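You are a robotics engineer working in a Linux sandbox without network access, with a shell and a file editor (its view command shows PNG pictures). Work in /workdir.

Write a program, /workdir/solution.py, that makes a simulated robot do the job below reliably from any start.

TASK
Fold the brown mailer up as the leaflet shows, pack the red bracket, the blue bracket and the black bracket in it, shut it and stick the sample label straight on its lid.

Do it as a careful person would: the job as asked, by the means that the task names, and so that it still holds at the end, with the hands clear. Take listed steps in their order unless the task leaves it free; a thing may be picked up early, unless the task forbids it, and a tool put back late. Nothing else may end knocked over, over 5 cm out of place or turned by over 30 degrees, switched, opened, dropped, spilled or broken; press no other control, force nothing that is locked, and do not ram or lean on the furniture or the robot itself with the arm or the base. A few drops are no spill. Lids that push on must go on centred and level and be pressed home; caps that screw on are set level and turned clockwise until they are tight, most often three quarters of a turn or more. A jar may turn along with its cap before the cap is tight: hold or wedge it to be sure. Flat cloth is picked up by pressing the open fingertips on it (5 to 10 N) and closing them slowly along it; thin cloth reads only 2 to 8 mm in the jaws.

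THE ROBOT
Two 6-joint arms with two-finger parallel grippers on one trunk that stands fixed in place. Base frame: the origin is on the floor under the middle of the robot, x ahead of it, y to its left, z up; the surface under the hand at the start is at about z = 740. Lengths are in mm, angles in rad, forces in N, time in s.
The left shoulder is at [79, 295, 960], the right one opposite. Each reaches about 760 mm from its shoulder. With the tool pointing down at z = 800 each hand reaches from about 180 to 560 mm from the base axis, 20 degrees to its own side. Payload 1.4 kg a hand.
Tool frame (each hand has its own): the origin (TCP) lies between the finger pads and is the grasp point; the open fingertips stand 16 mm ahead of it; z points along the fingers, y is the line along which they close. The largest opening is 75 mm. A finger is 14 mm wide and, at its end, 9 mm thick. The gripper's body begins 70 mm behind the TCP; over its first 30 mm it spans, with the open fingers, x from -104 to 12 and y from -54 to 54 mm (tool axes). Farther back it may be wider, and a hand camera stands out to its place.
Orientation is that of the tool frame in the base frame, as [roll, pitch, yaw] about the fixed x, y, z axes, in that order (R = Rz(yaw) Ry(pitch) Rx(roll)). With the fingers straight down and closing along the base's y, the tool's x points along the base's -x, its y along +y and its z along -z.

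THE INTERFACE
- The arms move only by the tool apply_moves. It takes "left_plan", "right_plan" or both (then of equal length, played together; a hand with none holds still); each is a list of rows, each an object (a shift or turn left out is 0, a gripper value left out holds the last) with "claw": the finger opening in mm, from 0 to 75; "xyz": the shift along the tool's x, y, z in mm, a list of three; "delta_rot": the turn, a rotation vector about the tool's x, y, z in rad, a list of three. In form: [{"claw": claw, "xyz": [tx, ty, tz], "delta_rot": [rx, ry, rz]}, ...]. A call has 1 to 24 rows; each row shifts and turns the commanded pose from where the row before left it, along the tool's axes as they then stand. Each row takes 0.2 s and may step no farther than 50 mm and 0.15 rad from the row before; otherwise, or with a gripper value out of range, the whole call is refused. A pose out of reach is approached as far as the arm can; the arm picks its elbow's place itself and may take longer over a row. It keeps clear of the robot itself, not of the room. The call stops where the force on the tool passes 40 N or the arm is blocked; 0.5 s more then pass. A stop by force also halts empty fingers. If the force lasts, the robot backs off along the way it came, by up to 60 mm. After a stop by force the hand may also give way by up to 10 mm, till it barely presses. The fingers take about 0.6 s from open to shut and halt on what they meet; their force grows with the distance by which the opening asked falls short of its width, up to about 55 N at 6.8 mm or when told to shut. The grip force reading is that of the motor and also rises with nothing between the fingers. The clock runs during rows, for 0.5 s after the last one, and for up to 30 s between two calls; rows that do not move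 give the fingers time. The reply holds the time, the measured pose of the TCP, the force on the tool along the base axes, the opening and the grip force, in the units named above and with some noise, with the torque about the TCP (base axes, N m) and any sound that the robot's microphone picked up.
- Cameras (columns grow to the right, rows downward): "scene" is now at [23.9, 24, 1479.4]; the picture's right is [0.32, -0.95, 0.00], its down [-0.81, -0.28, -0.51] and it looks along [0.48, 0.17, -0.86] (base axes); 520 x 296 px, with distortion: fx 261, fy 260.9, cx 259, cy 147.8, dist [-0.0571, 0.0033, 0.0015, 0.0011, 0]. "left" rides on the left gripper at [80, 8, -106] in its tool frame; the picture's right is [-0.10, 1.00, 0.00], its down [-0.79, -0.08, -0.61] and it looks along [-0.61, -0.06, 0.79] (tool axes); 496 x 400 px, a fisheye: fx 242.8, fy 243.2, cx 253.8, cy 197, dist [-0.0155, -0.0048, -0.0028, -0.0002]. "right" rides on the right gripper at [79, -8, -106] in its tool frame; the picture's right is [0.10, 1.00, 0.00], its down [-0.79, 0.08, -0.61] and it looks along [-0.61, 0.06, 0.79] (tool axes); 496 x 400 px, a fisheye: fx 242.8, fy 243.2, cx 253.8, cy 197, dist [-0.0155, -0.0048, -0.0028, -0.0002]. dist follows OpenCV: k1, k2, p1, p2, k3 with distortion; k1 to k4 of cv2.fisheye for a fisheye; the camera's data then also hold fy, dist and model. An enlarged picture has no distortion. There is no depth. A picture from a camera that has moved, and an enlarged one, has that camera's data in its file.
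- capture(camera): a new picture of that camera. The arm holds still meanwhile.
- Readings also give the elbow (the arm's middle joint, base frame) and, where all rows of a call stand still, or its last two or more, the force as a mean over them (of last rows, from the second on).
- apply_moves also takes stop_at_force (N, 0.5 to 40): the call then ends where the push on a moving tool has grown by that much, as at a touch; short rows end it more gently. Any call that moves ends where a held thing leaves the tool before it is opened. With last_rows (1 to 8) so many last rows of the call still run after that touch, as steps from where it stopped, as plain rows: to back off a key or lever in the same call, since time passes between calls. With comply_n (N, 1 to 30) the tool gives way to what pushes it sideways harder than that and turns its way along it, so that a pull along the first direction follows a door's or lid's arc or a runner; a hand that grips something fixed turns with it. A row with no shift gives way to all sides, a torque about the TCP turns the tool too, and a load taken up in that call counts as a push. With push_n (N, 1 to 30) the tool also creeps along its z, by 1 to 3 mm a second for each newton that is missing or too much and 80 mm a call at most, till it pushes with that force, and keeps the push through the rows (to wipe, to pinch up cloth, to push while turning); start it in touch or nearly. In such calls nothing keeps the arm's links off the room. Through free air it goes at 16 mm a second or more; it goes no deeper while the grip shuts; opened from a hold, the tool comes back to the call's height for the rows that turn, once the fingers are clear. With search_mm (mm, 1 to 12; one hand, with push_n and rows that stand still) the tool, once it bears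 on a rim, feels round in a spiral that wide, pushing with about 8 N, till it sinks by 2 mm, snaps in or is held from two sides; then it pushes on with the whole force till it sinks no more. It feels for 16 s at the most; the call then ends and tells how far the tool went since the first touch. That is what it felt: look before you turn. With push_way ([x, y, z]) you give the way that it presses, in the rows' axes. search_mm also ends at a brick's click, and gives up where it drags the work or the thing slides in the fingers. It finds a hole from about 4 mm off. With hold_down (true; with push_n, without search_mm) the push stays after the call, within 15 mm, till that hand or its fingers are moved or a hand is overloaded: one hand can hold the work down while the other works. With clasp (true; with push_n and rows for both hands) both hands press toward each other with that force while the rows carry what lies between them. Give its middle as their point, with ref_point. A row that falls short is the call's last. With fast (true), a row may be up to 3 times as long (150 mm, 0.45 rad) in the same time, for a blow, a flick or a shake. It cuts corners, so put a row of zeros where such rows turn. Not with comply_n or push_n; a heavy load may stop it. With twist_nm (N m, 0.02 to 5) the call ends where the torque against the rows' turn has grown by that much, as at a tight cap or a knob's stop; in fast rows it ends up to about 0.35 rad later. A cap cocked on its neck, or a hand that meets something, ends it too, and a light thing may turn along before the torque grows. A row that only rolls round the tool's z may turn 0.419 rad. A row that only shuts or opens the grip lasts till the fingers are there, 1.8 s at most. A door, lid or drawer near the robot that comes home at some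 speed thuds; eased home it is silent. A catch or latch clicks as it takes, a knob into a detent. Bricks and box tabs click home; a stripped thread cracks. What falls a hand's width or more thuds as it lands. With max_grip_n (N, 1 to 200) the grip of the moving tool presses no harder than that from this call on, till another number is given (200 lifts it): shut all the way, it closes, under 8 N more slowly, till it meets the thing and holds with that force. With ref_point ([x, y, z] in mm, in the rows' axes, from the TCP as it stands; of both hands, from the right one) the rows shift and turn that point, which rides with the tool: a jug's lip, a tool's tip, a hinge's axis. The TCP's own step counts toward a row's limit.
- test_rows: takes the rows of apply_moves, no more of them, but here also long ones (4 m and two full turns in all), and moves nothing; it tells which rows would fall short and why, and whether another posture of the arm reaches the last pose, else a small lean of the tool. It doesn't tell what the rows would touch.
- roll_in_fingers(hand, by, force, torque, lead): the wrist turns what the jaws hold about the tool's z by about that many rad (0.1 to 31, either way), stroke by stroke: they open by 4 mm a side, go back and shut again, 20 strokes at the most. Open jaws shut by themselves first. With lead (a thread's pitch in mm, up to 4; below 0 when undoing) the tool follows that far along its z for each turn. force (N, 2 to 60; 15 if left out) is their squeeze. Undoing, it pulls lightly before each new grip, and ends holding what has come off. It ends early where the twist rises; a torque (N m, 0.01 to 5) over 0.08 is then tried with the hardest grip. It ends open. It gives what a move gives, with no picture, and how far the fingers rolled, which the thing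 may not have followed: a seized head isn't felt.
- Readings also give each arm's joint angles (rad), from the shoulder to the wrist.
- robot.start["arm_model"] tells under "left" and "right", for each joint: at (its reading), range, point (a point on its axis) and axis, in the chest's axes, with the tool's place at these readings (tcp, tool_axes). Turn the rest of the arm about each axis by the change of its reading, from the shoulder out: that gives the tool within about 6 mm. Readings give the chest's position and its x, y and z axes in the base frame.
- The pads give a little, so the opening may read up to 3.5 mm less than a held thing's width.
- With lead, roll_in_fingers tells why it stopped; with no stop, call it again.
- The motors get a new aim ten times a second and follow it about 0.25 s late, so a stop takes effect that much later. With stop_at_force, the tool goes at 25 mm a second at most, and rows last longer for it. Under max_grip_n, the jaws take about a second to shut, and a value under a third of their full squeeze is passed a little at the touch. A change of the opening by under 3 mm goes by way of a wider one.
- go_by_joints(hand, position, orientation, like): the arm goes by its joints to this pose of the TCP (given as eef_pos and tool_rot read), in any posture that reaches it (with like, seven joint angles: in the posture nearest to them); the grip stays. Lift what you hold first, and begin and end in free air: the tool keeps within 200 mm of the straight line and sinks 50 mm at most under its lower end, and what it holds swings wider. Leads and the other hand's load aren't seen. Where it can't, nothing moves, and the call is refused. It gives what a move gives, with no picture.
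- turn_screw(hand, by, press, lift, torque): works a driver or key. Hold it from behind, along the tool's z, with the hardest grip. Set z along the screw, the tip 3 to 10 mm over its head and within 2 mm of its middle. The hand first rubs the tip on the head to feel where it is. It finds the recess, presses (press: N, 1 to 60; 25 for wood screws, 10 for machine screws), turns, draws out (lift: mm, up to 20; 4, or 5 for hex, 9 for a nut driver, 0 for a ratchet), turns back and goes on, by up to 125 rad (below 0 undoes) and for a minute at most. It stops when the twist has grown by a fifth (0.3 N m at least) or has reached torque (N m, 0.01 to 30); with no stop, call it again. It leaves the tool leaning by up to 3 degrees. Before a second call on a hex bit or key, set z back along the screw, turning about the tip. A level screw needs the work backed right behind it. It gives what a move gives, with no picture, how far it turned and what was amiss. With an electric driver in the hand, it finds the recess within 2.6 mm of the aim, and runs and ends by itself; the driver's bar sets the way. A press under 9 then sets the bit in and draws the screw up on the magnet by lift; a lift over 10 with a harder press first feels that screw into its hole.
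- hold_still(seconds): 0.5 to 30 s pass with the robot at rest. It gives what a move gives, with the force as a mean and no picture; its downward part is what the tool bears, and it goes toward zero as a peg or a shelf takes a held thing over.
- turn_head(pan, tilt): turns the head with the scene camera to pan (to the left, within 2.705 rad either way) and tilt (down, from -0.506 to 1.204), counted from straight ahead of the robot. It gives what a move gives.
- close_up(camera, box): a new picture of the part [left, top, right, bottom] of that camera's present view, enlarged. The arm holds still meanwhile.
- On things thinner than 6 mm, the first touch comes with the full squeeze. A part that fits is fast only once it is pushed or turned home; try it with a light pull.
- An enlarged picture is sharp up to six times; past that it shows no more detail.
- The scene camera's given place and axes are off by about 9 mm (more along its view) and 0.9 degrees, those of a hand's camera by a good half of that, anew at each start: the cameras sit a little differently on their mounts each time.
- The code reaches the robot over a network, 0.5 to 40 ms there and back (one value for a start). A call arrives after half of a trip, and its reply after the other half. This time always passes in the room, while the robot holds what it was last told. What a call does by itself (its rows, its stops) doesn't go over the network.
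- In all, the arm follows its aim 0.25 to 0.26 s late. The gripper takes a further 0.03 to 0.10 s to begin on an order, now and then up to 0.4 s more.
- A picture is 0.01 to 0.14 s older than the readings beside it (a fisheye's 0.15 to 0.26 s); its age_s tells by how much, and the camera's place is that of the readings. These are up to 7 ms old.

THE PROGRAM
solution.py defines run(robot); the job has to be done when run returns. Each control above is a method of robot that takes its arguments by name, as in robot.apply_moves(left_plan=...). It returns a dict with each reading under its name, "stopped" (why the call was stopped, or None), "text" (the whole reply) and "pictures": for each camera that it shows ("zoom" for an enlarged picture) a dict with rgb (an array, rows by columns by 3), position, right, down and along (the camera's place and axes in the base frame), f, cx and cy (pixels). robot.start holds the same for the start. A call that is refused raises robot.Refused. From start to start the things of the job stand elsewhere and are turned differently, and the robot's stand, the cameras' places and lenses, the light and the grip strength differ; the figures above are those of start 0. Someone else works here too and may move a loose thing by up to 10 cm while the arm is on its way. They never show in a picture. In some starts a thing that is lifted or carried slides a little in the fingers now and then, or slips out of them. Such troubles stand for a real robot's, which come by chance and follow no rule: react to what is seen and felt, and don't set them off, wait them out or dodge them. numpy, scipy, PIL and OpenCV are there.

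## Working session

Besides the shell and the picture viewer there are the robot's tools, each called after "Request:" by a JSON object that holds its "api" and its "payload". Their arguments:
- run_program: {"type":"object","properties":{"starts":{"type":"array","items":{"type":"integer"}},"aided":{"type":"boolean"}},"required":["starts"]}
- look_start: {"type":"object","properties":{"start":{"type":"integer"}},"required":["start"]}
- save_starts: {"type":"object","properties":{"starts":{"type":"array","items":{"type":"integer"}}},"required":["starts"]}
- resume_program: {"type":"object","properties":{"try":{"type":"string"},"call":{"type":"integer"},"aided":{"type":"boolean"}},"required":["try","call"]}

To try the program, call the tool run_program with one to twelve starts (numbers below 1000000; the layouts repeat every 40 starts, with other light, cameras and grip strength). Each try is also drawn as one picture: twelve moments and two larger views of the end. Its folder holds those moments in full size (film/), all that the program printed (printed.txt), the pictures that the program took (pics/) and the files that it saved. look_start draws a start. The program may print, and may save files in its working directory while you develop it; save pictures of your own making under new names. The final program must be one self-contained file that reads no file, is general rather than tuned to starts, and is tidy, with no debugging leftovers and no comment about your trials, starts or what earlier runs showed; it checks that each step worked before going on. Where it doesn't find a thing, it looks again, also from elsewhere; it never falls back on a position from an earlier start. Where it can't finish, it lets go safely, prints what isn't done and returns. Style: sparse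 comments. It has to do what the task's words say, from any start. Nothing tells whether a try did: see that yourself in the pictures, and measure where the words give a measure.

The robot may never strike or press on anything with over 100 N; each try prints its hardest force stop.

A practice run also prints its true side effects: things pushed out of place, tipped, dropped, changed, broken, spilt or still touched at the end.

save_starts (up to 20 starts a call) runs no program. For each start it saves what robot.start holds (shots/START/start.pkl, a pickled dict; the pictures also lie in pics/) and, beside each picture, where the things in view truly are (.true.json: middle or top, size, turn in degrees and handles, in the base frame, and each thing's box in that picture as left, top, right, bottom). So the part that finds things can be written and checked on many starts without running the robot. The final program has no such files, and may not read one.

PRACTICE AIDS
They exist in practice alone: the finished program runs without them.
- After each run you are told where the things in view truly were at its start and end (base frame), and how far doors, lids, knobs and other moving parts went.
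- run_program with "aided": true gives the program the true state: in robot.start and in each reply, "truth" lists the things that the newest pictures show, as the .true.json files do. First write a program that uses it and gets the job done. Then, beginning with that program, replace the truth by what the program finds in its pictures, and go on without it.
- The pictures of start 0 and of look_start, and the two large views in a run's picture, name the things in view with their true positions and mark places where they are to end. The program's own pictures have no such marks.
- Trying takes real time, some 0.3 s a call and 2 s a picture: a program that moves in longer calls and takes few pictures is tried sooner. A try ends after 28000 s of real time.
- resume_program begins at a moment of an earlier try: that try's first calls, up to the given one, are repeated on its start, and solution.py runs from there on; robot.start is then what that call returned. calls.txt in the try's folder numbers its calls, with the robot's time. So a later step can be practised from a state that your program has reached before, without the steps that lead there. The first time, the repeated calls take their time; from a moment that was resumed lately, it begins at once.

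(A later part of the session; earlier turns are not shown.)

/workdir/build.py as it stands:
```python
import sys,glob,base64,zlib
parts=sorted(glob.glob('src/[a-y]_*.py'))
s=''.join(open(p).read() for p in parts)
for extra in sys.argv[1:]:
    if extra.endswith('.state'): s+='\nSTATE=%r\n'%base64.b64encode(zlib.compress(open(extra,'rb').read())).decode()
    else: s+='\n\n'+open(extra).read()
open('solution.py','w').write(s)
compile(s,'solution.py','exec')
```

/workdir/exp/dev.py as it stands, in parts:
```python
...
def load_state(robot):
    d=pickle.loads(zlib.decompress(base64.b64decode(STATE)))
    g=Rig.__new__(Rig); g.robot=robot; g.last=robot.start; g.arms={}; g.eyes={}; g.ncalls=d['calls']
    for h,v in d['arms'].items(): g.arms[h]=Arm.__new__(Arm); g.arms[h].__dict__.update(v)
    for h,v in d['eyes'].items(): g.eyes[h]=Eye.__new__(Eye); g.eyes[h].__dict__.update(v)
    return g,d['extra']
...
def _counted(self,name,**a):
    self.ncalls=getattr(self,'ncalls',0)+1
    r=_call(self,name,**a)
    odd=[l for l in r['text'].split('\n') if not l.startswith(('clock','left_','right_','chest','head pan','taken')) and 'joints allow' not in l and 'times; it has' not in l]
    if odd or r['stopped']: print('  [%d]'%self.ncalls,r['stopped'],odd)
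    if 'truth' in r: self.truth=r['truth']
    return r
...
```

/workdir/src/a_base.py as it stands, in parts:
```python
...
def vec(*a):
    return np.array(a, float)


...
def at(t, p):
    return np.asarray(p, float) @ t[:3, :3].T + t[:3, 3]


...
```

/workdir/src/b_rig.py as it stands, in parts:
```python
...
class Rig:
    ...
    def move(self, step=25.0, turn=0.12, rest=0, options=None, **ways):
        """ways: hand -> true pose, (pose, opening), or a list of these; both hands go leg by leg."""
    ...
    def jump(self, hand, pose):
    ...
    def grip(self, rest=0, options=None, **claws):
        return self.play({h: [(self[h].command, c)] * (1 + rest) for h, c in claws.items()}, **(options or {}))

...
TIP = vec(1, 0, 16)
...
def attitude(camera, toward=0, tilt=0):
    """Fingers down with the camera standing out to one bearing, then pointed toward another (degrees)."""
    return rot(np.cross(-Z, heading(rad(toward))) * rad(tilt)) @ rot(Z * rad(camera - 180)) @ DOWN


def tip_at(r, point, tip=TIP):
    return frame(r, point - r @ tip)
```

Request:
{"api": "resume_program", "payload": {"try": "008_start6", "call": 60, "aided": true}}

```text
start 6: the program ran to its end; ended at 143 s after 55 calls; force stops 1, the hardest at 41 N; side effects: none; picture: runs/009_start6/film.png
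truly, at the start (base frame, mm): brown mailer middle [451.0, 53.0, 741.0], turned -86.0 degrees; red bracket middle [473.0, -246.0, 758.0], turned -1.0 degrees; brown mailer inside top [455.0, 53.0, 743.0], turned -86.0 degrees; blue bracket middle [364.0, -201.0, 758.0], turned 106.0 degrees; black bracket middle [401.0, -269.0, 758.0], turned -48.0 degrees; sample label middle [614.0, -165.0, 815.0], turned -74.0 degrees; brown mailer front wall middle [367.0, 46.0, 741.0], turned to 0.0 degrees (shut 90.0, open 0.0); brown mailer right front ear middle [376.0, -68.0, 741.0], turned to -0.0 degrees (shut 90.0, open 0.0); brown mailer right inner wall middle [466.0, -134.0, 741.0], turned to 0.0 degrees (shut 90.0, open 0.0); brown mailer left front ear middle [359.0, 161.0, 741.0], turned to -0.0 degrees (shut 90.0, open 0.0); pallet bracket middle [420.0, -373.0, 762.0], turned -93.0 degrees; brown mailer right wall top middle [463.0, -102.0, 741.0], turned to 0.0 degrees (shut 90.0, open 0.0); brown mailer right outer wall middle [461.0, -70.0, 741.0], turned to -0.0 degrees (shut 90.0, open 0.0); pallet bracket middle [420.0, -427.0, 762.0], turned -90.0 degrees; brown mailer left outer wall middle [442.0, 175.0, 741.0], turned to -0.0 degrees (shut 90.0, open 0.0); pallet bracket middle [520.0, -373.0, 762.0], turned -88.0 degrees
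truly, at the end (base frame, mm): brown mailer middle [451.0, 53.0, 742.0], turned -86.0 degrees; red bracket middle [473.0, -246.0, 758.0], turned -1.0 degrees; brown mailer inside top [455.0, 53.0, 743.0], turned -86.0 degrees; blue bracket middle [364.0, -201.0, 758.0], turned 106.0 degrees; black bracket middle [401.0, -269.0, 758.0], turned -48.0 degrees; sample label middle [614.0, -165.0, 815.0], turned -74.0 degrees; brown mailer right outer wall middle [461.0, -70.0, 742.0], turned to 0.0 degrees (shut 90.0, open 0.0); brown mailer front wall middle [366.0, 46.0, 742.0], turned to 0.0 degrees (shut 90.0, open 0.0); brown mailer right front ear middle [376.0, -68.0, 742.0], turned to 0.0 degrees (shut 90.0, open 0.0); brown mailer back wall middle [537.0, 59.0, 742.0], turned to 0.0 degrees (shut 90.0, open 0.0); brown mailer right wall top middle [463.0, -102.0, 742.0], turned to -0.0 degrees (shut 90.0, open 0.0); brown mailer right back ear middle [544.0, -56.0, 742.0], turned to 0.0 degrees (shut 90.0, open 0.0); brown mailer right inner wall middle [465.0, -134.0, 742.0], turned to -0.0 degrees (shut 90.0, open 0.0); brown mailer left outer wall middle [442.0, 175.0, 742.0], turned to 0.0 degrees (shut 90.0, open 0.0); brown mailer lid middle [620.0, 65.0, 742.0], turned to -0.0 degrees (shut 90.0, open 0.0); brown mailer right lid wing middle [629.0, -38.0, 742.0], turned to 0.0 degrees (shut 90.0, open 0.0)
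truly, parts that move: brown mailer front wall turns from 90 (shut) to 0 (open) degrees: 0 at the start, 0 to 0 on the way, 0 at the end; brown mailer right front ear turns from 90 (shut) to 0 (open) degrees: -0 at the start, -0 to -0 on the way, 0 at the end; brown mailer right inner wall turns from 90 (shut) to 0 (open) degrees: 0 at the start, 0 to 0 on the way, -0 at the end; brown mailer left front ear turns from 90 (shut) to 0 (open) degrees: -0 at the start, -0 to -0 on the way, 0 at the end; brown mailer right wall top turns from 90 (shut) to 0 (open) degrees: 0 at the start, 0 to 0 on the way, -0 at the end; brown mailer right outer wall turns from 90 (shut) to 0 (open) degrees: -0 at the start, -0 to -0 on the way, 0 at the end; brown mailer left outer wall turns from 90 (shut) to 0 (open) degrees: -0 at the start, -0 to -0 on the way, 0 at the end; brown mailer right back ear turns from 90 (shut) to 0 (open) degrees: 0 at the start, 0 to 0 on the way, 0 at the end
 None ['stops so far: 1, the hardest at 41 N']
  [94] None ['stops so far: 1, the hardest at 41 N']
  [95] None ['stops so far: 1, the hardest at 41 N']
  [96] None ['stops so far: 1, the hardest at 41 N']
(270, 40) [ 0.82 -0.46  7.36] [-0.5 -1.5  2. ] | [ 1.61 -1.06  6.48] [-3.3  1.   7. ] | [ 2.31 -1.26  6.02] [-3.2  0.6 11. ]
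  [97] None ['stops so far: 1, the hardest at 41 N']
  [98] None ['stops so far: 1, the hardest at 41 N']
clock: 120.2
left_eef_pos: [388.6, 327.5, 757.8]
left_tool_rot: [-3.103, -0.024, 3.107]
left_wrist_force: [-0.6, 0.1, -0.9]
left_ft_torque: [0.01, 0.0, 0.0]
left_width: 0.0
left_grip_force: 0.1
left_joint angles: [-0.086, 0.7, 0.0, 1.826, 0.644, 1.534, -0.12]
left_elbow: [249.1, 316.5, 1161.5]
right_eef_pos: [272.0, -370.6, 1010.4]
right_tool_rot: [-3.138, 0.005, 3.14]
right_wrist_force: [0.3, 0.0, -0.3]
right_ft_torque: [-0.01, 0.01, 0.0]
right_width: 0.0
right_grip_force: 41.3
right_joint angles: [-0.269, -0.024, 0.0, 1.728, 1.433, 1.573, -0.265]
right_elbow: [70.6, -304.3, 1223.6]
left joints allow a turn about the tool's z of: [1.92, -2.269]
chest position: [0.0, 0.0, 960.0]
chest axes: [[1.0, 0.0, 0.0], [0.0, 1.0, 0.0], [0.0, 0.0, 1.0]]
head pan, tilt: [-0.051, 0.998]
stops so far: 1, the hardest at 41 N
stopped in row 3 (left hand): the force on the tool changed by as much as was asked; the commanded pose now lies on the row's line, as far along as the tool got
[-0.2  -0.95  2.81]
[-0.23 -0.59  2.81] [ 0.9 -0.1 -0.6]
[-1.54 -1.07 31.68] [ 0.5  0.  -4.4]
  [99] None ['stops so far: 1, the hardest at 41 N']
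  [100] None ['stops so far: 1, the hardest at 41 N']
  [101] None ['stops so far: 1, the hardest at 41 N']
  [102] None ['stops so far: 1, the hardest at 41 N']
  [103] None ['stops so far: 1, the hardest at 41 N']
  [104] None ['stops so far: 1, the hardest at 41 N']
card [ 2.11  2.86 12.21] [-1.1  0.4  0.7] | [2.53 2.74 0.45] [-2.2  1.   1.6] | [ 2.17  1.92 -0.5 ] [-2.1  0.5  5.5]
  [105] None ['stops so far: 1, the hardest at 41 N']
  [106] None ['stops so far: 1, the hardest at 41 N']
  [107] None ['stops so far: 1, the hardest at 41 N']
  [108] None ['stops so far: 1, the hardest at 41 N']
  [109] None ['stops so far: 1, the hardest at 41 N']
  [110] None ['stops so far: 1, the hardest at 41 N']
  [111] None ['stops so far: 1, the hardest at 41 N']
cardR [-0.49  2.04 12.53] [-0.4  1.3  1.3] | [-0.66  1.66  1.76] [0.4 1.4 3.2] | [-0.81  1.54  1.3 ] [0.2 0.2 7.4]
  [112] None ['stops so far: 1, the hardest at 41 N']
```

```bash
cd /workdir; grep -v "None \['stops so far" runs/009_start6/printed.txt | head -12; sed -i "s/'head pan','taken'))/'head pan','taken','stops so far'))/" exp/dev.py
```

```text
(0, 0) [ 0.07  0.54 10.68] [-0.1  1.2  0.8] | [1.38 1.65 0.74] [-2.  -0.8  4.4] | [1.19 1.3  0.42] [-3.4  0.   9.4]
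(0, 20) [ 0.19 -0.56  9.71] [-0.4 -0.5  0.7] | [1.97 0.27 2.85] [-4.  -0.3 10.5] | [1.54 0.23 2.22] [-7.1 -1.3 19.7]
  [76] stopped in row 5 (left hand): the force on the tool passed its limit at 41 N (the readings are from after the stop); the commanded pose is now the measured one ['stops so far: 1, the hardest at 41 N', 'stopped in row 5 (left hand): the force on the tool passed its limit at 41 N (the readings are from after the stop); the commanded pose is now the measured one']
(0, 35) [-0.27 -0.3   8.56] [1.  0.4 2.4] | [-0.23  0.01  3.44] [-10.2  -0.9  23.6] | [-2.37 -0.68  3.9 ] [-1.6 -1.1  3.7]
(180, 20) [1.32 0.17 6.9 ] [0.3 0.  0.4] | [0.96 0.15 3.28] [-3.9 -0.3  6.3] | [1.19 0.16 2.66] [ 0.1 -0.5  9.4]
(90, 20) [ 1.86 -1.23  5.9 ] [ 0.9 -0.5  0.4] | [ 2.47 -0.42  3.35] [-2.5 -0.6  9.2] | [2.48 0.13 2.72] [-3.7 -0.4 12.9]
(90, 40) [ 1.72 -0.6   6.89] [-0.5 -0.5  1.6] | [2.15 0.89 5.62] [-3.5 -0.2  9.5] | [3.09 0.88 5.82] [-3.  -1.9 12.2]
(270, 40) [ 0.82 -0.46  7.36] [-0.5 -1.5  2. ] | [ 1.61 -1.06  6.48] [-3.3  1.   7. ] | [ 2.31 -1.26  6.02] [-3.2  0.6 11. ]
clock: 120.2
left_eef_pos: [388.6, 327.5, 757.8]
left_tool_rot: [-3.103, -0.024, 3.107]
left_wrist_force: [-0.6, 0.1, -0.9]
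```

```bash
cd /workdir
cat > exp/e6.py <<'EOF'
def run(robot):
    g,e=load_state(robot); B=e['box']
    A=g['left']; g.grip(left=0)
    for az,y in ((180,330),(90,330),(30,-20)):
        R=attitude(az)
        g.jump('left',tip_at(R,vec(200,y,860)))
        for d in (5,15,25,35,45,55,65):
            x0=200 if az==180 else 255
            g.move(left=[tip_at(R,vec(x0,y,740-d))],rest=1)
            g.move(left=[tip_at(R,vec(x0,y,740-d))],rest=1)
            xs=[]
            for x in range(x0+12,330,12):
                g.move(step=4,left=tip_at(R,vec(x,y,740-d)),rest=1)
                p=at(A.pose,TIP)
                if x-p[0]>7: break
            print(az,d,x,p,A.force)
            g.move(left=[tip_at(R,vec(x0,y,740-d))])
        g.move(left=tip_at(R,vec(200,y,860)))
EOF
python3 build.py exp/dev.py runs/008_start6/cal.state exp/e6.py
```

```text
(no output)
```

Request:
{"api": "resume_program", "payload": {"try": "008_start6", "call": 60}}

```text
start 6: the program crashed; ended at 63 s after 2 calls; force stops 0; side effects: none; picture: runs/010_start6/film.png
truly, at the start (base frame, mm): brown mailer middle [451.0, 53.0, 741.0], turned -86.0 degrees; red bracket middle [473.0, -246.0, 758.0], turned -1.0 degrees; brown mailer inside top [455.0, 53.0, 743.0], turned -86.0 degrees; blue bracket middle [364.0, -201.0, 758.0], turned 106.0 degrees; black bracket middle [401.0, -269.0, 758.0], turned -48.0 degrees; sample label middle [614.0, -165.0, 815.0], turned -74.0 degrees; brown mailer front wall middle [367.0, 46.0, 741.0], turned to 0.0 degrees (shut 90.0, open 0.0); brown mailer right front ear middle [376.0, -68.0, 741.0], turned to -0.0 degrees (shut 90.0, open 0.0); brown mailer right inner wall middle [466.0, -134.0, 741.0], turned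 to 0.0 degrees (shut 90.0, open 0.0); brown mailer left front ear middle [359.0, 161.0, 741.0], turned to -0.0 degrees (shut 90.0, open 0.0); pallet bracket middle [420.0, -373.0, 762.0], turned -93.0 degrees; brown mailer right wall top middle [463.0, -102.0, 741.0], turned to 0.0 degrees (shut 90.0, open 0.0); brown mailer right outer wall middle [461.0, -70.0, 741.0], turned to -0.0 degrees (shut 90.0, open 0.0); pallet bracket middle [420.0, -427.0, 762.0], turned -90.0 degrees; brown mailer left outer wall middle [442.0, 175.0, 741.0], turned to -0.0 degrees (shut 90.0, open 0.0); pallet bracket middle [520.0, -373.0, 762.0], turned -88.0 degrees
truly, at the end (base frame, mm): brown mailer middle [451.0, 53.0, 741.0], turned -86.0 degrees; red bracket middle [473.0, -246.0, 758.0], turned -1.0 degrees; brown mailer inside top [455.0, 53.0, 743.0], turned -86.0 degrees; blue bracket middle [364.0, -201.0, 758.0], turned 106.0 degrees; black bracket middle [401.0, -269.0, 758.0], turned -48.0 degrees; sample label middle [614.0, -165.0, 815.0], turned -74.0 degrees; pallet bracket middle [420.0, -373.0, 762.0], turned -93.0 degrees; pallet bracket middle [420.0, -427.0, 762.0], turned -90.0 degrees; pallet bracket middle [420.0, -481.0, 762.0], turned -87.0 degrees; shallow bracket tray middle [470.0, -427.0, 747.0], turned -90.0 degrees; brown mailer left inner wall middle [437.0, 239.0, 741.0], turned to 0.0 degrees (shut 90.0, open 0.0); pallet bracket middle [520.0, -373.0, 762.0], turned -88.0 degrees; brown mailer left front ear middle [359.0, 161.0, 741.0], turned to -0.0 degrees (shut 90.0, open 0.0); pallet bracket middle [520.0, -427.0, 762.0], turned -92.0 degrees; brown mailer left wall top middle [440.0, 207.0, 741.0], turned to 0.0 degrees (shut 90.0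, open 0.0); pallet bracket middle [520.0, -481.0, 762.0], turned -89.0 degrees
truly, parts that move: brown mailer front wall turns from 90 (shut) to 0 (open) degrees: 0 at the start, 0 to 0 on the way, 0 at the end; brown mailer right front ear turns from 90 (shut) to 0 (open) degrees: -0 at the start, -0 to -0 on the way, -0 at the end; brown mailer right inner wall turns from 90 (shut) to 0 (open) degrees: 0 at the start, 0 to 0 on the way, 0 at the end; brown mailer left front ear turns from 90 (shut) to 0 (open) degrees: -0 at the start, -0 to -0 on the way, -0 at the end; brown mailer right wall top turns from 90 (shut) to 0 (open) degrees: 0 at the start, 0 to 0 on the way, 0 at the end; brown mailer right outer wall turns from 90 (shut) to 0 (open) degrees: -0 at the start, -0 to -0 on the way, -0 at the end; brown mailer left outer wall turns from 90 (shut) to 0 (open) degrees: -0 at the start, -0 to -0 on the way, -0 at the end; brown mailer left inner wall turns from 90 (shut) to 0 (open) degrees: 0 at the start, 0 to 0 on the way, 0 at the end
Traceback (most recent call last):
  File "solution.py", line 685, in run
    g.jump('left',tip_at(R,vec(200,y,860)))
    ~~~~~~^^^^^^^^^^^^^^^^^^^^^^^^^^^^^^^^^
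  File "solution.py", line 315, in jump
    self.call("go_by_joints", hand=hand, position=order[:3, 3].tolist(),
    ~~~~~~~~~^^^^^^^^^^^^^^^^^^^^^^^^^^^^^^^^^^^^^^^^^^^^^^^^^^^^^^^^^^^
  File "solution.py", line 664, in _counted
    r=_call(self,name,**a)
  File "solution.py", line 261, in call
    reply = getattr(self.robot, name)(**args)
Refused: it found no way there; nothing moved
```

```bash
cd /workdir && ls -la . src exp runs && wc -l src/*.py
```

```text
.:
total 80
drwxr-xr-x  9 agent agent  4096 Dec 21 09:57 .
drwxr-xr-x 22 root  root   4096 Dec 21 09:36 ..
-rw-r--r--  1 agent agent   359 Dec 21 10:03 build.py
drwxr-xr-x  2 agent agent  4096 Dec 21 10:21 exp
-rw-r--r--  1 agent agent   539 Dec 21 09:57 mont.py
drwxr-xr-x  2 agent agent  4096 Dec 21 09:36 pics
drwxr-xr-x 12 agent agent  4096 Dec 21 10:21 runs
drwxr-xr-x 42 agent agent  4096 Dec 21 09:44 shots
-rw-r--r--  1 agent agent 31411 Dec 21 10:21 solution.py
drwxr-xr-x  2 agent agent  4096 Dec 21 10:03 src
drwxr-xr-x  3 agent agent  4096 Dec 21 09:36 start0
drwxr-xr-x  2 agent agent  4096 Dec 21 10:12 tmp

exp:
total 32
drwxr-xr-x 2 agent agent 4096 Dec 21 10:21 .
drwxr-xr-x 9 agent agent 4096 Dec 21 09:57 ..
-rw-r--r-- 1 agent agent 1443 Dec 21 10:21 dev.py
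-rw-r--r-- 1 agent agent 1120 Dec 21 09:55 e2.py
-rw-r--r-- 1 agent agent  577 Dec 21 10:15 e3.py
-rw-r--r-- 1 agent agent  350 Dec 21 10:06 e4.py
-rw-r--r-- 1 agent agent 1358 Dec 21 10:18 e5.py
-rw-r--r-- 1 agent agent  734 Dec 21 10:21 e6.py

runs:
total 48
drwxr-xr-x 12 agent agent 4096 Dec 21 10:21 .
drwxr-xr-x  9 agent agent 4096 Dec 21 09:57 ..
drwxr-xr-x  4 agent agent 4096 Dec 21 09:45 003_start6
drwxr-xr-x  4 agent agent 4096 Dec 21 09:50 004_start6
drwxr-xr-x  4 agent agent 4096 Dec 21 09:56 005_start6
drwxr-xr-x  4 agent agent 4096 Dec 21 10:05 006_start6
drwxr-xr-x  4 agent agent 4096 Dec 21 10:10 007_start10
drwxr-xr-x  4 agent agent 4096 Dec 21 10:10 007_start38
drwxr-xr-x  4 agent agent 4096 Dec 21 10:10 007_start6
drwxr-xr-x  4 agent agent 4096 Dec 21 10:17 008_start6
drwxr-xr-x  3 agent agent 4096 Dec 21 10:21 009_start6
drwxr-xr-x  3 agent agent 4096 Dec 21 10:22 010_start6

src:
total 40
drwxr-xr-x 2 agent agent 4096 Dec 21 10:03 .
drwxr-xr-x 9 agent agent 4096 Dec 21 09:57 ..
-rw-r--r-- 1 agent agent 6955 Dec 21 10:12 a_base.py
-rw-r--r-- 1 agent agent 5295 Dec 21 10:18 b_rig.py
-rw-r--r-- 1 agent agent 7048 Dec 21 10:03 c_see.py
-rw-r--r-- 1 agent agent 6066 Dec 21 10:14 d_cal.py
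  221 src/a_base.py
  127 src/b_rig.py
  157 src/c_see.py
  142 src/d_cal.py
  647 total
```

```bash
cd /workdir && cat src/a_base.py src/b_rig.py
```

```text
import cv2
import numpy as np
from scipy.ndimage import map_coordinates
from scipy.optimize import least_squares
from scipy.spatial.transform import Rotation

TABLE = 740.0
HANDS = ("left", "right")
X, Y, Z = np.eye(3)
rad = np.radians


class Failed(Exception):
    pass


def vec(*a):
    return np.array(a, float)


def unit(v):
    v = np.asarray(v, float)
    return v / np.linalg.norm(v, axis=-1, keepdims=True)


def rot(v):
    x, y, z = v
    a = (x * x + y * y + z * z) ** 0.5
    if a < 1e-12:
        return np.eye(3)
    k = np.array([[0, -z, y], [z, 0, -x], [-y, x, 0]]) / a
    return np.eye(3) + np.sin(a) * k + (1 - np.cos(a)) * k @ k


def rotvec(r):
    return Rotation.from_matrix(r).as_rotvec()


def frame(r=np.eye(3), p=(0, 0, 0)):
    t = np.eye(4)
    t[:3, :3], t[:3, 3] = r, p
    return t


def inv(t):
    return frame(t[:3, :3].T, -t[:3, :3].T @ t[:3, 3])


def at(t, p):
    return np.asarray(p, float) @ t[:3, :3].T + t[:3, 3]


def nudge(x):
    return frame(rot(x[3:6]), x[:3])


def hinge(point, axis, angle):
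    r = rot(np.asarray(axis, float) * angle)
    return frame(r, point - r @ point)


def flat(x, y, yaw, z=TABLE):
    return frame(rot(Z * yaw), (x, y, z))


def yaw_of(t):
    return np.arctan2(t[1, 0], t[0, 0])


def wrap(a, period=2 * np.pi):
    return (a + period / 2) % period - period / 2


def blend(a, b, s):
    turn = rot(s * rotvec(b[:3, :3] @ a[:3, :3].T))
    return frame(turn @ a[:3, :3], (1 - s) * a[:3, 3] + s * b[:3, 3])


def gap(a, b):
    return np.linalg.norm(a[:3, 3] - b[:3, 3]), np.linalg.norm(rotvec(a[:3, :3].T @ b[:3, :3]))


def shifted(t, d):
    return frame(t[:3, :3], t[:3, 3] + d)


def read_pose(reply, hand):
    r = Rotation.from_euler("xyz", reply[hand + "_tool_rot"]).as_matrix()
    return frame(r, reply[hand + "_eef_pos"])


# ---------------------------------------------------------------- arms

JOINTS = [0, 1, 3, 4, 5, 6]
MASSES = vec(0, 1.4, 1.0, 0.45, 0.4, 0.7)
GIVE = vec(0, 0.00075, 0.0003, 0.0055, 0.007, 0)  # rad per N m


class Arm:
    """Kinematics. `error` holds the joints' offsets from their readings, then the shoulder's misplacement."""

    def __init__(self, hand, start):
        model = start["arm_model"][hand]
        chest = np.array(start["chest position"], float)
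        self.hand = hand
        self.side = 1 if hand == "left" else -1
        self.points = np.array(model["point"])[JOINTS] + chest
        self.axes = unit(np.array(model["axis"])[JOINTS])
        self.zero = np.array(model["at"])[JOINTS]
        self.limits = np.array(model["range"])[JOINTS]
        axes = Rotation.from_matrix(np.array(model["tool_axes"]).T).as_matrix()
        self.tool = frame(axes, model["tcp"] + chest)
        self.error = np.zeros(11)
        self.command = read_pose(start, hand)
        self.claw = 75.0
        self.note(start)

    def note(self, reply):
        self.q = np.array(reply[self.hand + "_joint angles"])[JOINTS]
        self.read = read_pose(reply, self.hand)
        self.force = np.array(reply[self.hand + "_wrist_force"])
        self.width = reply[self.hand + "_width"]

    def links(self, q):
        t, out = np.eye(4), []
        for p, a, d in zip(self.points, self.axes, q - self.zero):
            t = t @ hinge(p, a, d)
            out.append(t)
        return out

    def fk(self, q):
        return self.links(q)[-1] @ self.tool

    def ik(self, goal, q=None):
        q = (self.q if q is None else q).copy()
        for _ in range(40):
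            links = self.links(q)
            t = links[-1] @ self.tool
            err = np.r_[goal[:3, 3] - t[:3, 3], 200 * rotvec(goal[:3, :3] @ t[:3, :3].T)]
            if np.abs(err).max() < 0.02:
                return q
            axes = np.array([l[:3, :3] @ a for l, a in zip(links, self.axes)])
            arms = t[:3, 3] - np.array([at(l, p) for l, p in zip(links, self.points)])
            jac = np.c_[np.cross(axes, arms), 200 * axes].T
            step = np.linalg.solve(jac.T @ jac + 4 * np.eye(6), jac.T @ err)
            q += step * min(1, 0.5 / np.abs(step).max())
        return None

    def margin(self, q):
        return -1.0 if q is None else min((q - self.limits[:, 0]).min(), (self.limits[:, 1] - q).min())

    def sag(self, q):
        links = self.links(q)
        p = np.array([at(l, p) for l, p in zip(links, self.points)])
        axes = np.array([l[:3, :3] @ a for l, a in zip(links, self.axes)])
        centres = np.array([p[0], (p[1] + p[2]) / 2, (p[2] + p[3]) / 2, p[4], p[5],
                            at(links[-1] @ self.tool, (-40, 0, -90))])
        moments = np.cumsum((MASSES[:, None] * centres)[::-1], 0)[::-1] - np.cumsum(MASSES[::-1])[::-1, None] * p
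        return GIVE * 9.81e-3 * (moments[:, 0] * axes[:, 1] - moments[:, 1] * axes[:, 0])

    def shoulder(self, error):
        return frame(p=error[6:9]) @ hinge(self.points[0], (error[9], error[10], 0), 1)

    def truly(self, q, error=None, sag=None):
        error = self.error if error is None else error
        return self.shoulder(error) @ self.fk(q + error[:6] + (self.sag(q) if sag is None else sag))

    def solve(self, goal):
        """Joint readings that put the tool truly at goal."""
        q = self.ik(inv(self.shoulder(self.error)) @ goal, self.zero)
        return None if q is None else wrap(q - self.error[:6] - self.sag(q))

    def reaches(self, goal, margin=0.04):
        return self.margin(self.solve(goal)) > margin

    def order(self, goal):
        q = self.solve(goal)
        if self.margin(q) < 0:
            raise Failed("a pose is out of the %s arm's reach" % self.hand)
        return self.fk(q)

    @property
    def pose(self):
        return self.truly(self.q)

    @property
    def aim(self):
        return self.truly(self.ik(self.command))


# ---------------------------------------------------------------- cameras

def camera_pose(pic):
    axes = np.column_stack([pic["right"], pic["down"], pic["along"]])
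    return frame(Rotation.from_matrix(axes).as_matrix(), pic["position"])


def pixels(pic, q):
    x, y, z = q[..., 0], q[..., 1], q[..., 2]
    if pic.get("model") == "fisheye":
        r = np.hypot(x, y) + 1e-9
        th = np.arctan2(r, z)
        s = th * np.polyval(np.r_[pic["dist"][::-1], 1], th * th) / r
        u, v = x * s, y * s
    else:
        u, v = x / np.maximum(z, 1), y / np.maximum(z, 1)
        if pic.get("model") == "radial":
            k1, k2, p1, p2, k3 = pic["dist"]
            r2 = np.minimum(u * u + v * v, 3)
            s = 1 + r2 * (k1 + r2 * (k2 + r2 * k3))
            u, v = (u * s + 2 * p1 * u * v + p2 * (r2 + 2 * u * u),
                    v * s + p1 * (r2 + 2 * v * v) + 2 * p2 * u * v)
    return np.stack([pic["cx"] + pic["f"] * u, pic["cy"] + pic.get("fy", pic["f"]) * v], -1)


def project(pic, cam, points):
    return pixels(pic, at(inv(cam), points))


def sample(image, uv):
    return map_coordinates(image, [uv[..., 1], uv[..., 0]], order=1, cval=np.nan)


# ---------------------------------------------------------------- the robot

DOWN = np.diag([-1.0, 1.0, -1.0])


class Eye:
    """What a camera's true mount (error[:6]) and lens (error[6:9]) have beyond the given ones."""

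    def __init__(self, pic):
        self.pic = {k: v for k, v in pic.items() if k != "rgb"}
        self.tone = bench_tone(pic)
        self.nominal = np.eye(4)
        self.error = np.zeros(9)
        self.tips = [None, None]

    def corrected(self, pic, error=None):
        scale, du, dv = (self.error if error is None else error)[6:9]
        zoom = pic["f"] / self.pic["f"]
        return dict(pic, f=pic["f"] * (1 + scale), fy=pic.get("fy", pic["f"]) * (1 + scale),
                    cx=pic["cx"] + du * zoom, cy=pic["cy"] + dv * zoom)


class Rig:
    """Moves both hands along true poses and keeps track of what they were told."""

    def __init__(self, robot):
        self.robot = robot
        self.arms = {h: Arm(h, robot.start) for h in HANDS}
        self.last = robot.start
        self.eyes = {name: Eye(pic) for name, pic in robot.start["pictures"].items()}
        for hand, arm in self.arms.items():
            self.eyes[hand].nominal = inv(arm.fk(arm.q)) @ camera_pose(robot.start["pictures"][hand])

    def __getitem__(self, hand):
        return self.arms[hand]

    def call(self, name, **args):
        reply = getattr(self.robot, name)(**args)
        if "left_eef_pos" in reply:
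            self.last = reply
            for arm in self.arms.values():
                arm.note(reply)
        return reply

    def play(self, paths, **options):
        """paths: hand -> [(commanded pose, opening)], one row each. Returns why it stopped."""
        count = max(len(p) for p in paths.values())
        for first in range(0, count, 24):
            plans, ends = {}, {}
            for hand, path in paths.items():
                here, rows = self[hand].command, []
                for k in range(first, min(first + 24, count)):
                    pose, claw = path[min(k, len(path) - 1)]
                    step = inv(here) @ pose
                    rows.append({"xyz": step[:3, 3].tolist(), "claw": float(np.clip(claw, 0, 75)),
                                 "delta_rot": rotvec(step[:3, :3]).tolist()})
                    here = pose
                plans[hand + "_plan"], ends[hand] = rows, (here, claw)
            reply = self.call("apply_moves", **plans, **options)
            for hand, (pose, claw) in ends.items():
                self[hand].command = self[hand].read if reply["stopped"] else pose
                self[hand].claw = claw
            if reply["stopped"]:
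                return reply["stopped"]
        return None

    def move(self, step=25.0, turn=0.12, rest=0, options=None, **ways):
        """ways: hand -> true pose, (pose, opening), or a list of these; both hands go leg by leg."""
        ways = {h: w if isinstance(w, list) else [w] for h, w in ways.items()}
        paths = {h: [] for h in ways}
        here = {h: (self[h].aim, self[h].claw) for h in ways}
        for k in range(max(map(len, ways.values()))):
            goals = {}
            for hand, way in ways.items():
                leg = way[min(k, len(way) - 1)]
                goals[hand] = leg if isinstance(leg, tuple) else (leg, here[hand][1])
            spans = [gap(here[h][0], goals[h][0]) for h in ways]
            count = int(np.ceil(max(max(d / step, a / turn, 1) for d, a in spans)))
            for hand in ways:
                (a, ca), (b, cb) = here[hand], goals[hand]
                paths[hand] += [(self[hand].order(blend(a, b, s)), ca + s * (cb - ca))
                                for s in np.arange(1, count + 1) / count]
            here = goals
        for path in paths.values():
            path += [path[-1]] * rest
        return self.play(paths, **(options or {}))

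    def jump(self, hand, pose):
        arm = self[hand]
        q = arm.solve(pose)
        order = arm.order(pose)
        self.call("go_by_joints", hand=hand, position=order[:3, 3].tolist(),
                  orientation=Rotation.from_matrix(order[:3, :3]).as_euler("xyz").tolist(),
                  like=np.insert(q, 2, 0).tolist())
        arm.command = order

    def grip(self, rest=0, options=None, **claws):
        return self.play({h: [(self[h].command, c)] * (1 + rest) for h, c in claws.items()}, **(options or {}))

    def look(self, camera, box=None):
        if box is None:
            pic = self.call("capture", camera=camera)["pictures"][camera]
        else:
            pic = self.call("close_up", camera=camera, box=[int(b) for b in box])["pictures"]["zoom"]
        eye = self.eyes[camera]
        base = camera_pose(pic) if camera == "scene" else self[camera].pose @ eye.nominal
        view = View(eye.corrected(pic), base @ nudge(eye.error), eye.tone)
        view.raw = pic
        return view


TIP = vec(1, 0, 16)


def heading(angle):
    return vec(np.cos(angle), np.sin(angle), 0)


def attitude(camera, toward=0, tilt=0):
    """Fingers down with the camera standing out to one bearing, then pointed toward another (degrees)."""
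    return rot(np.cross(-Z, heading(rad(toward))) * rad(tilt)) @ rot(Z * rad(camera - 180)) @ DOWN


def tip_at(r, point, tip=TIP):
    return frame(r, point - r @ tip)
```

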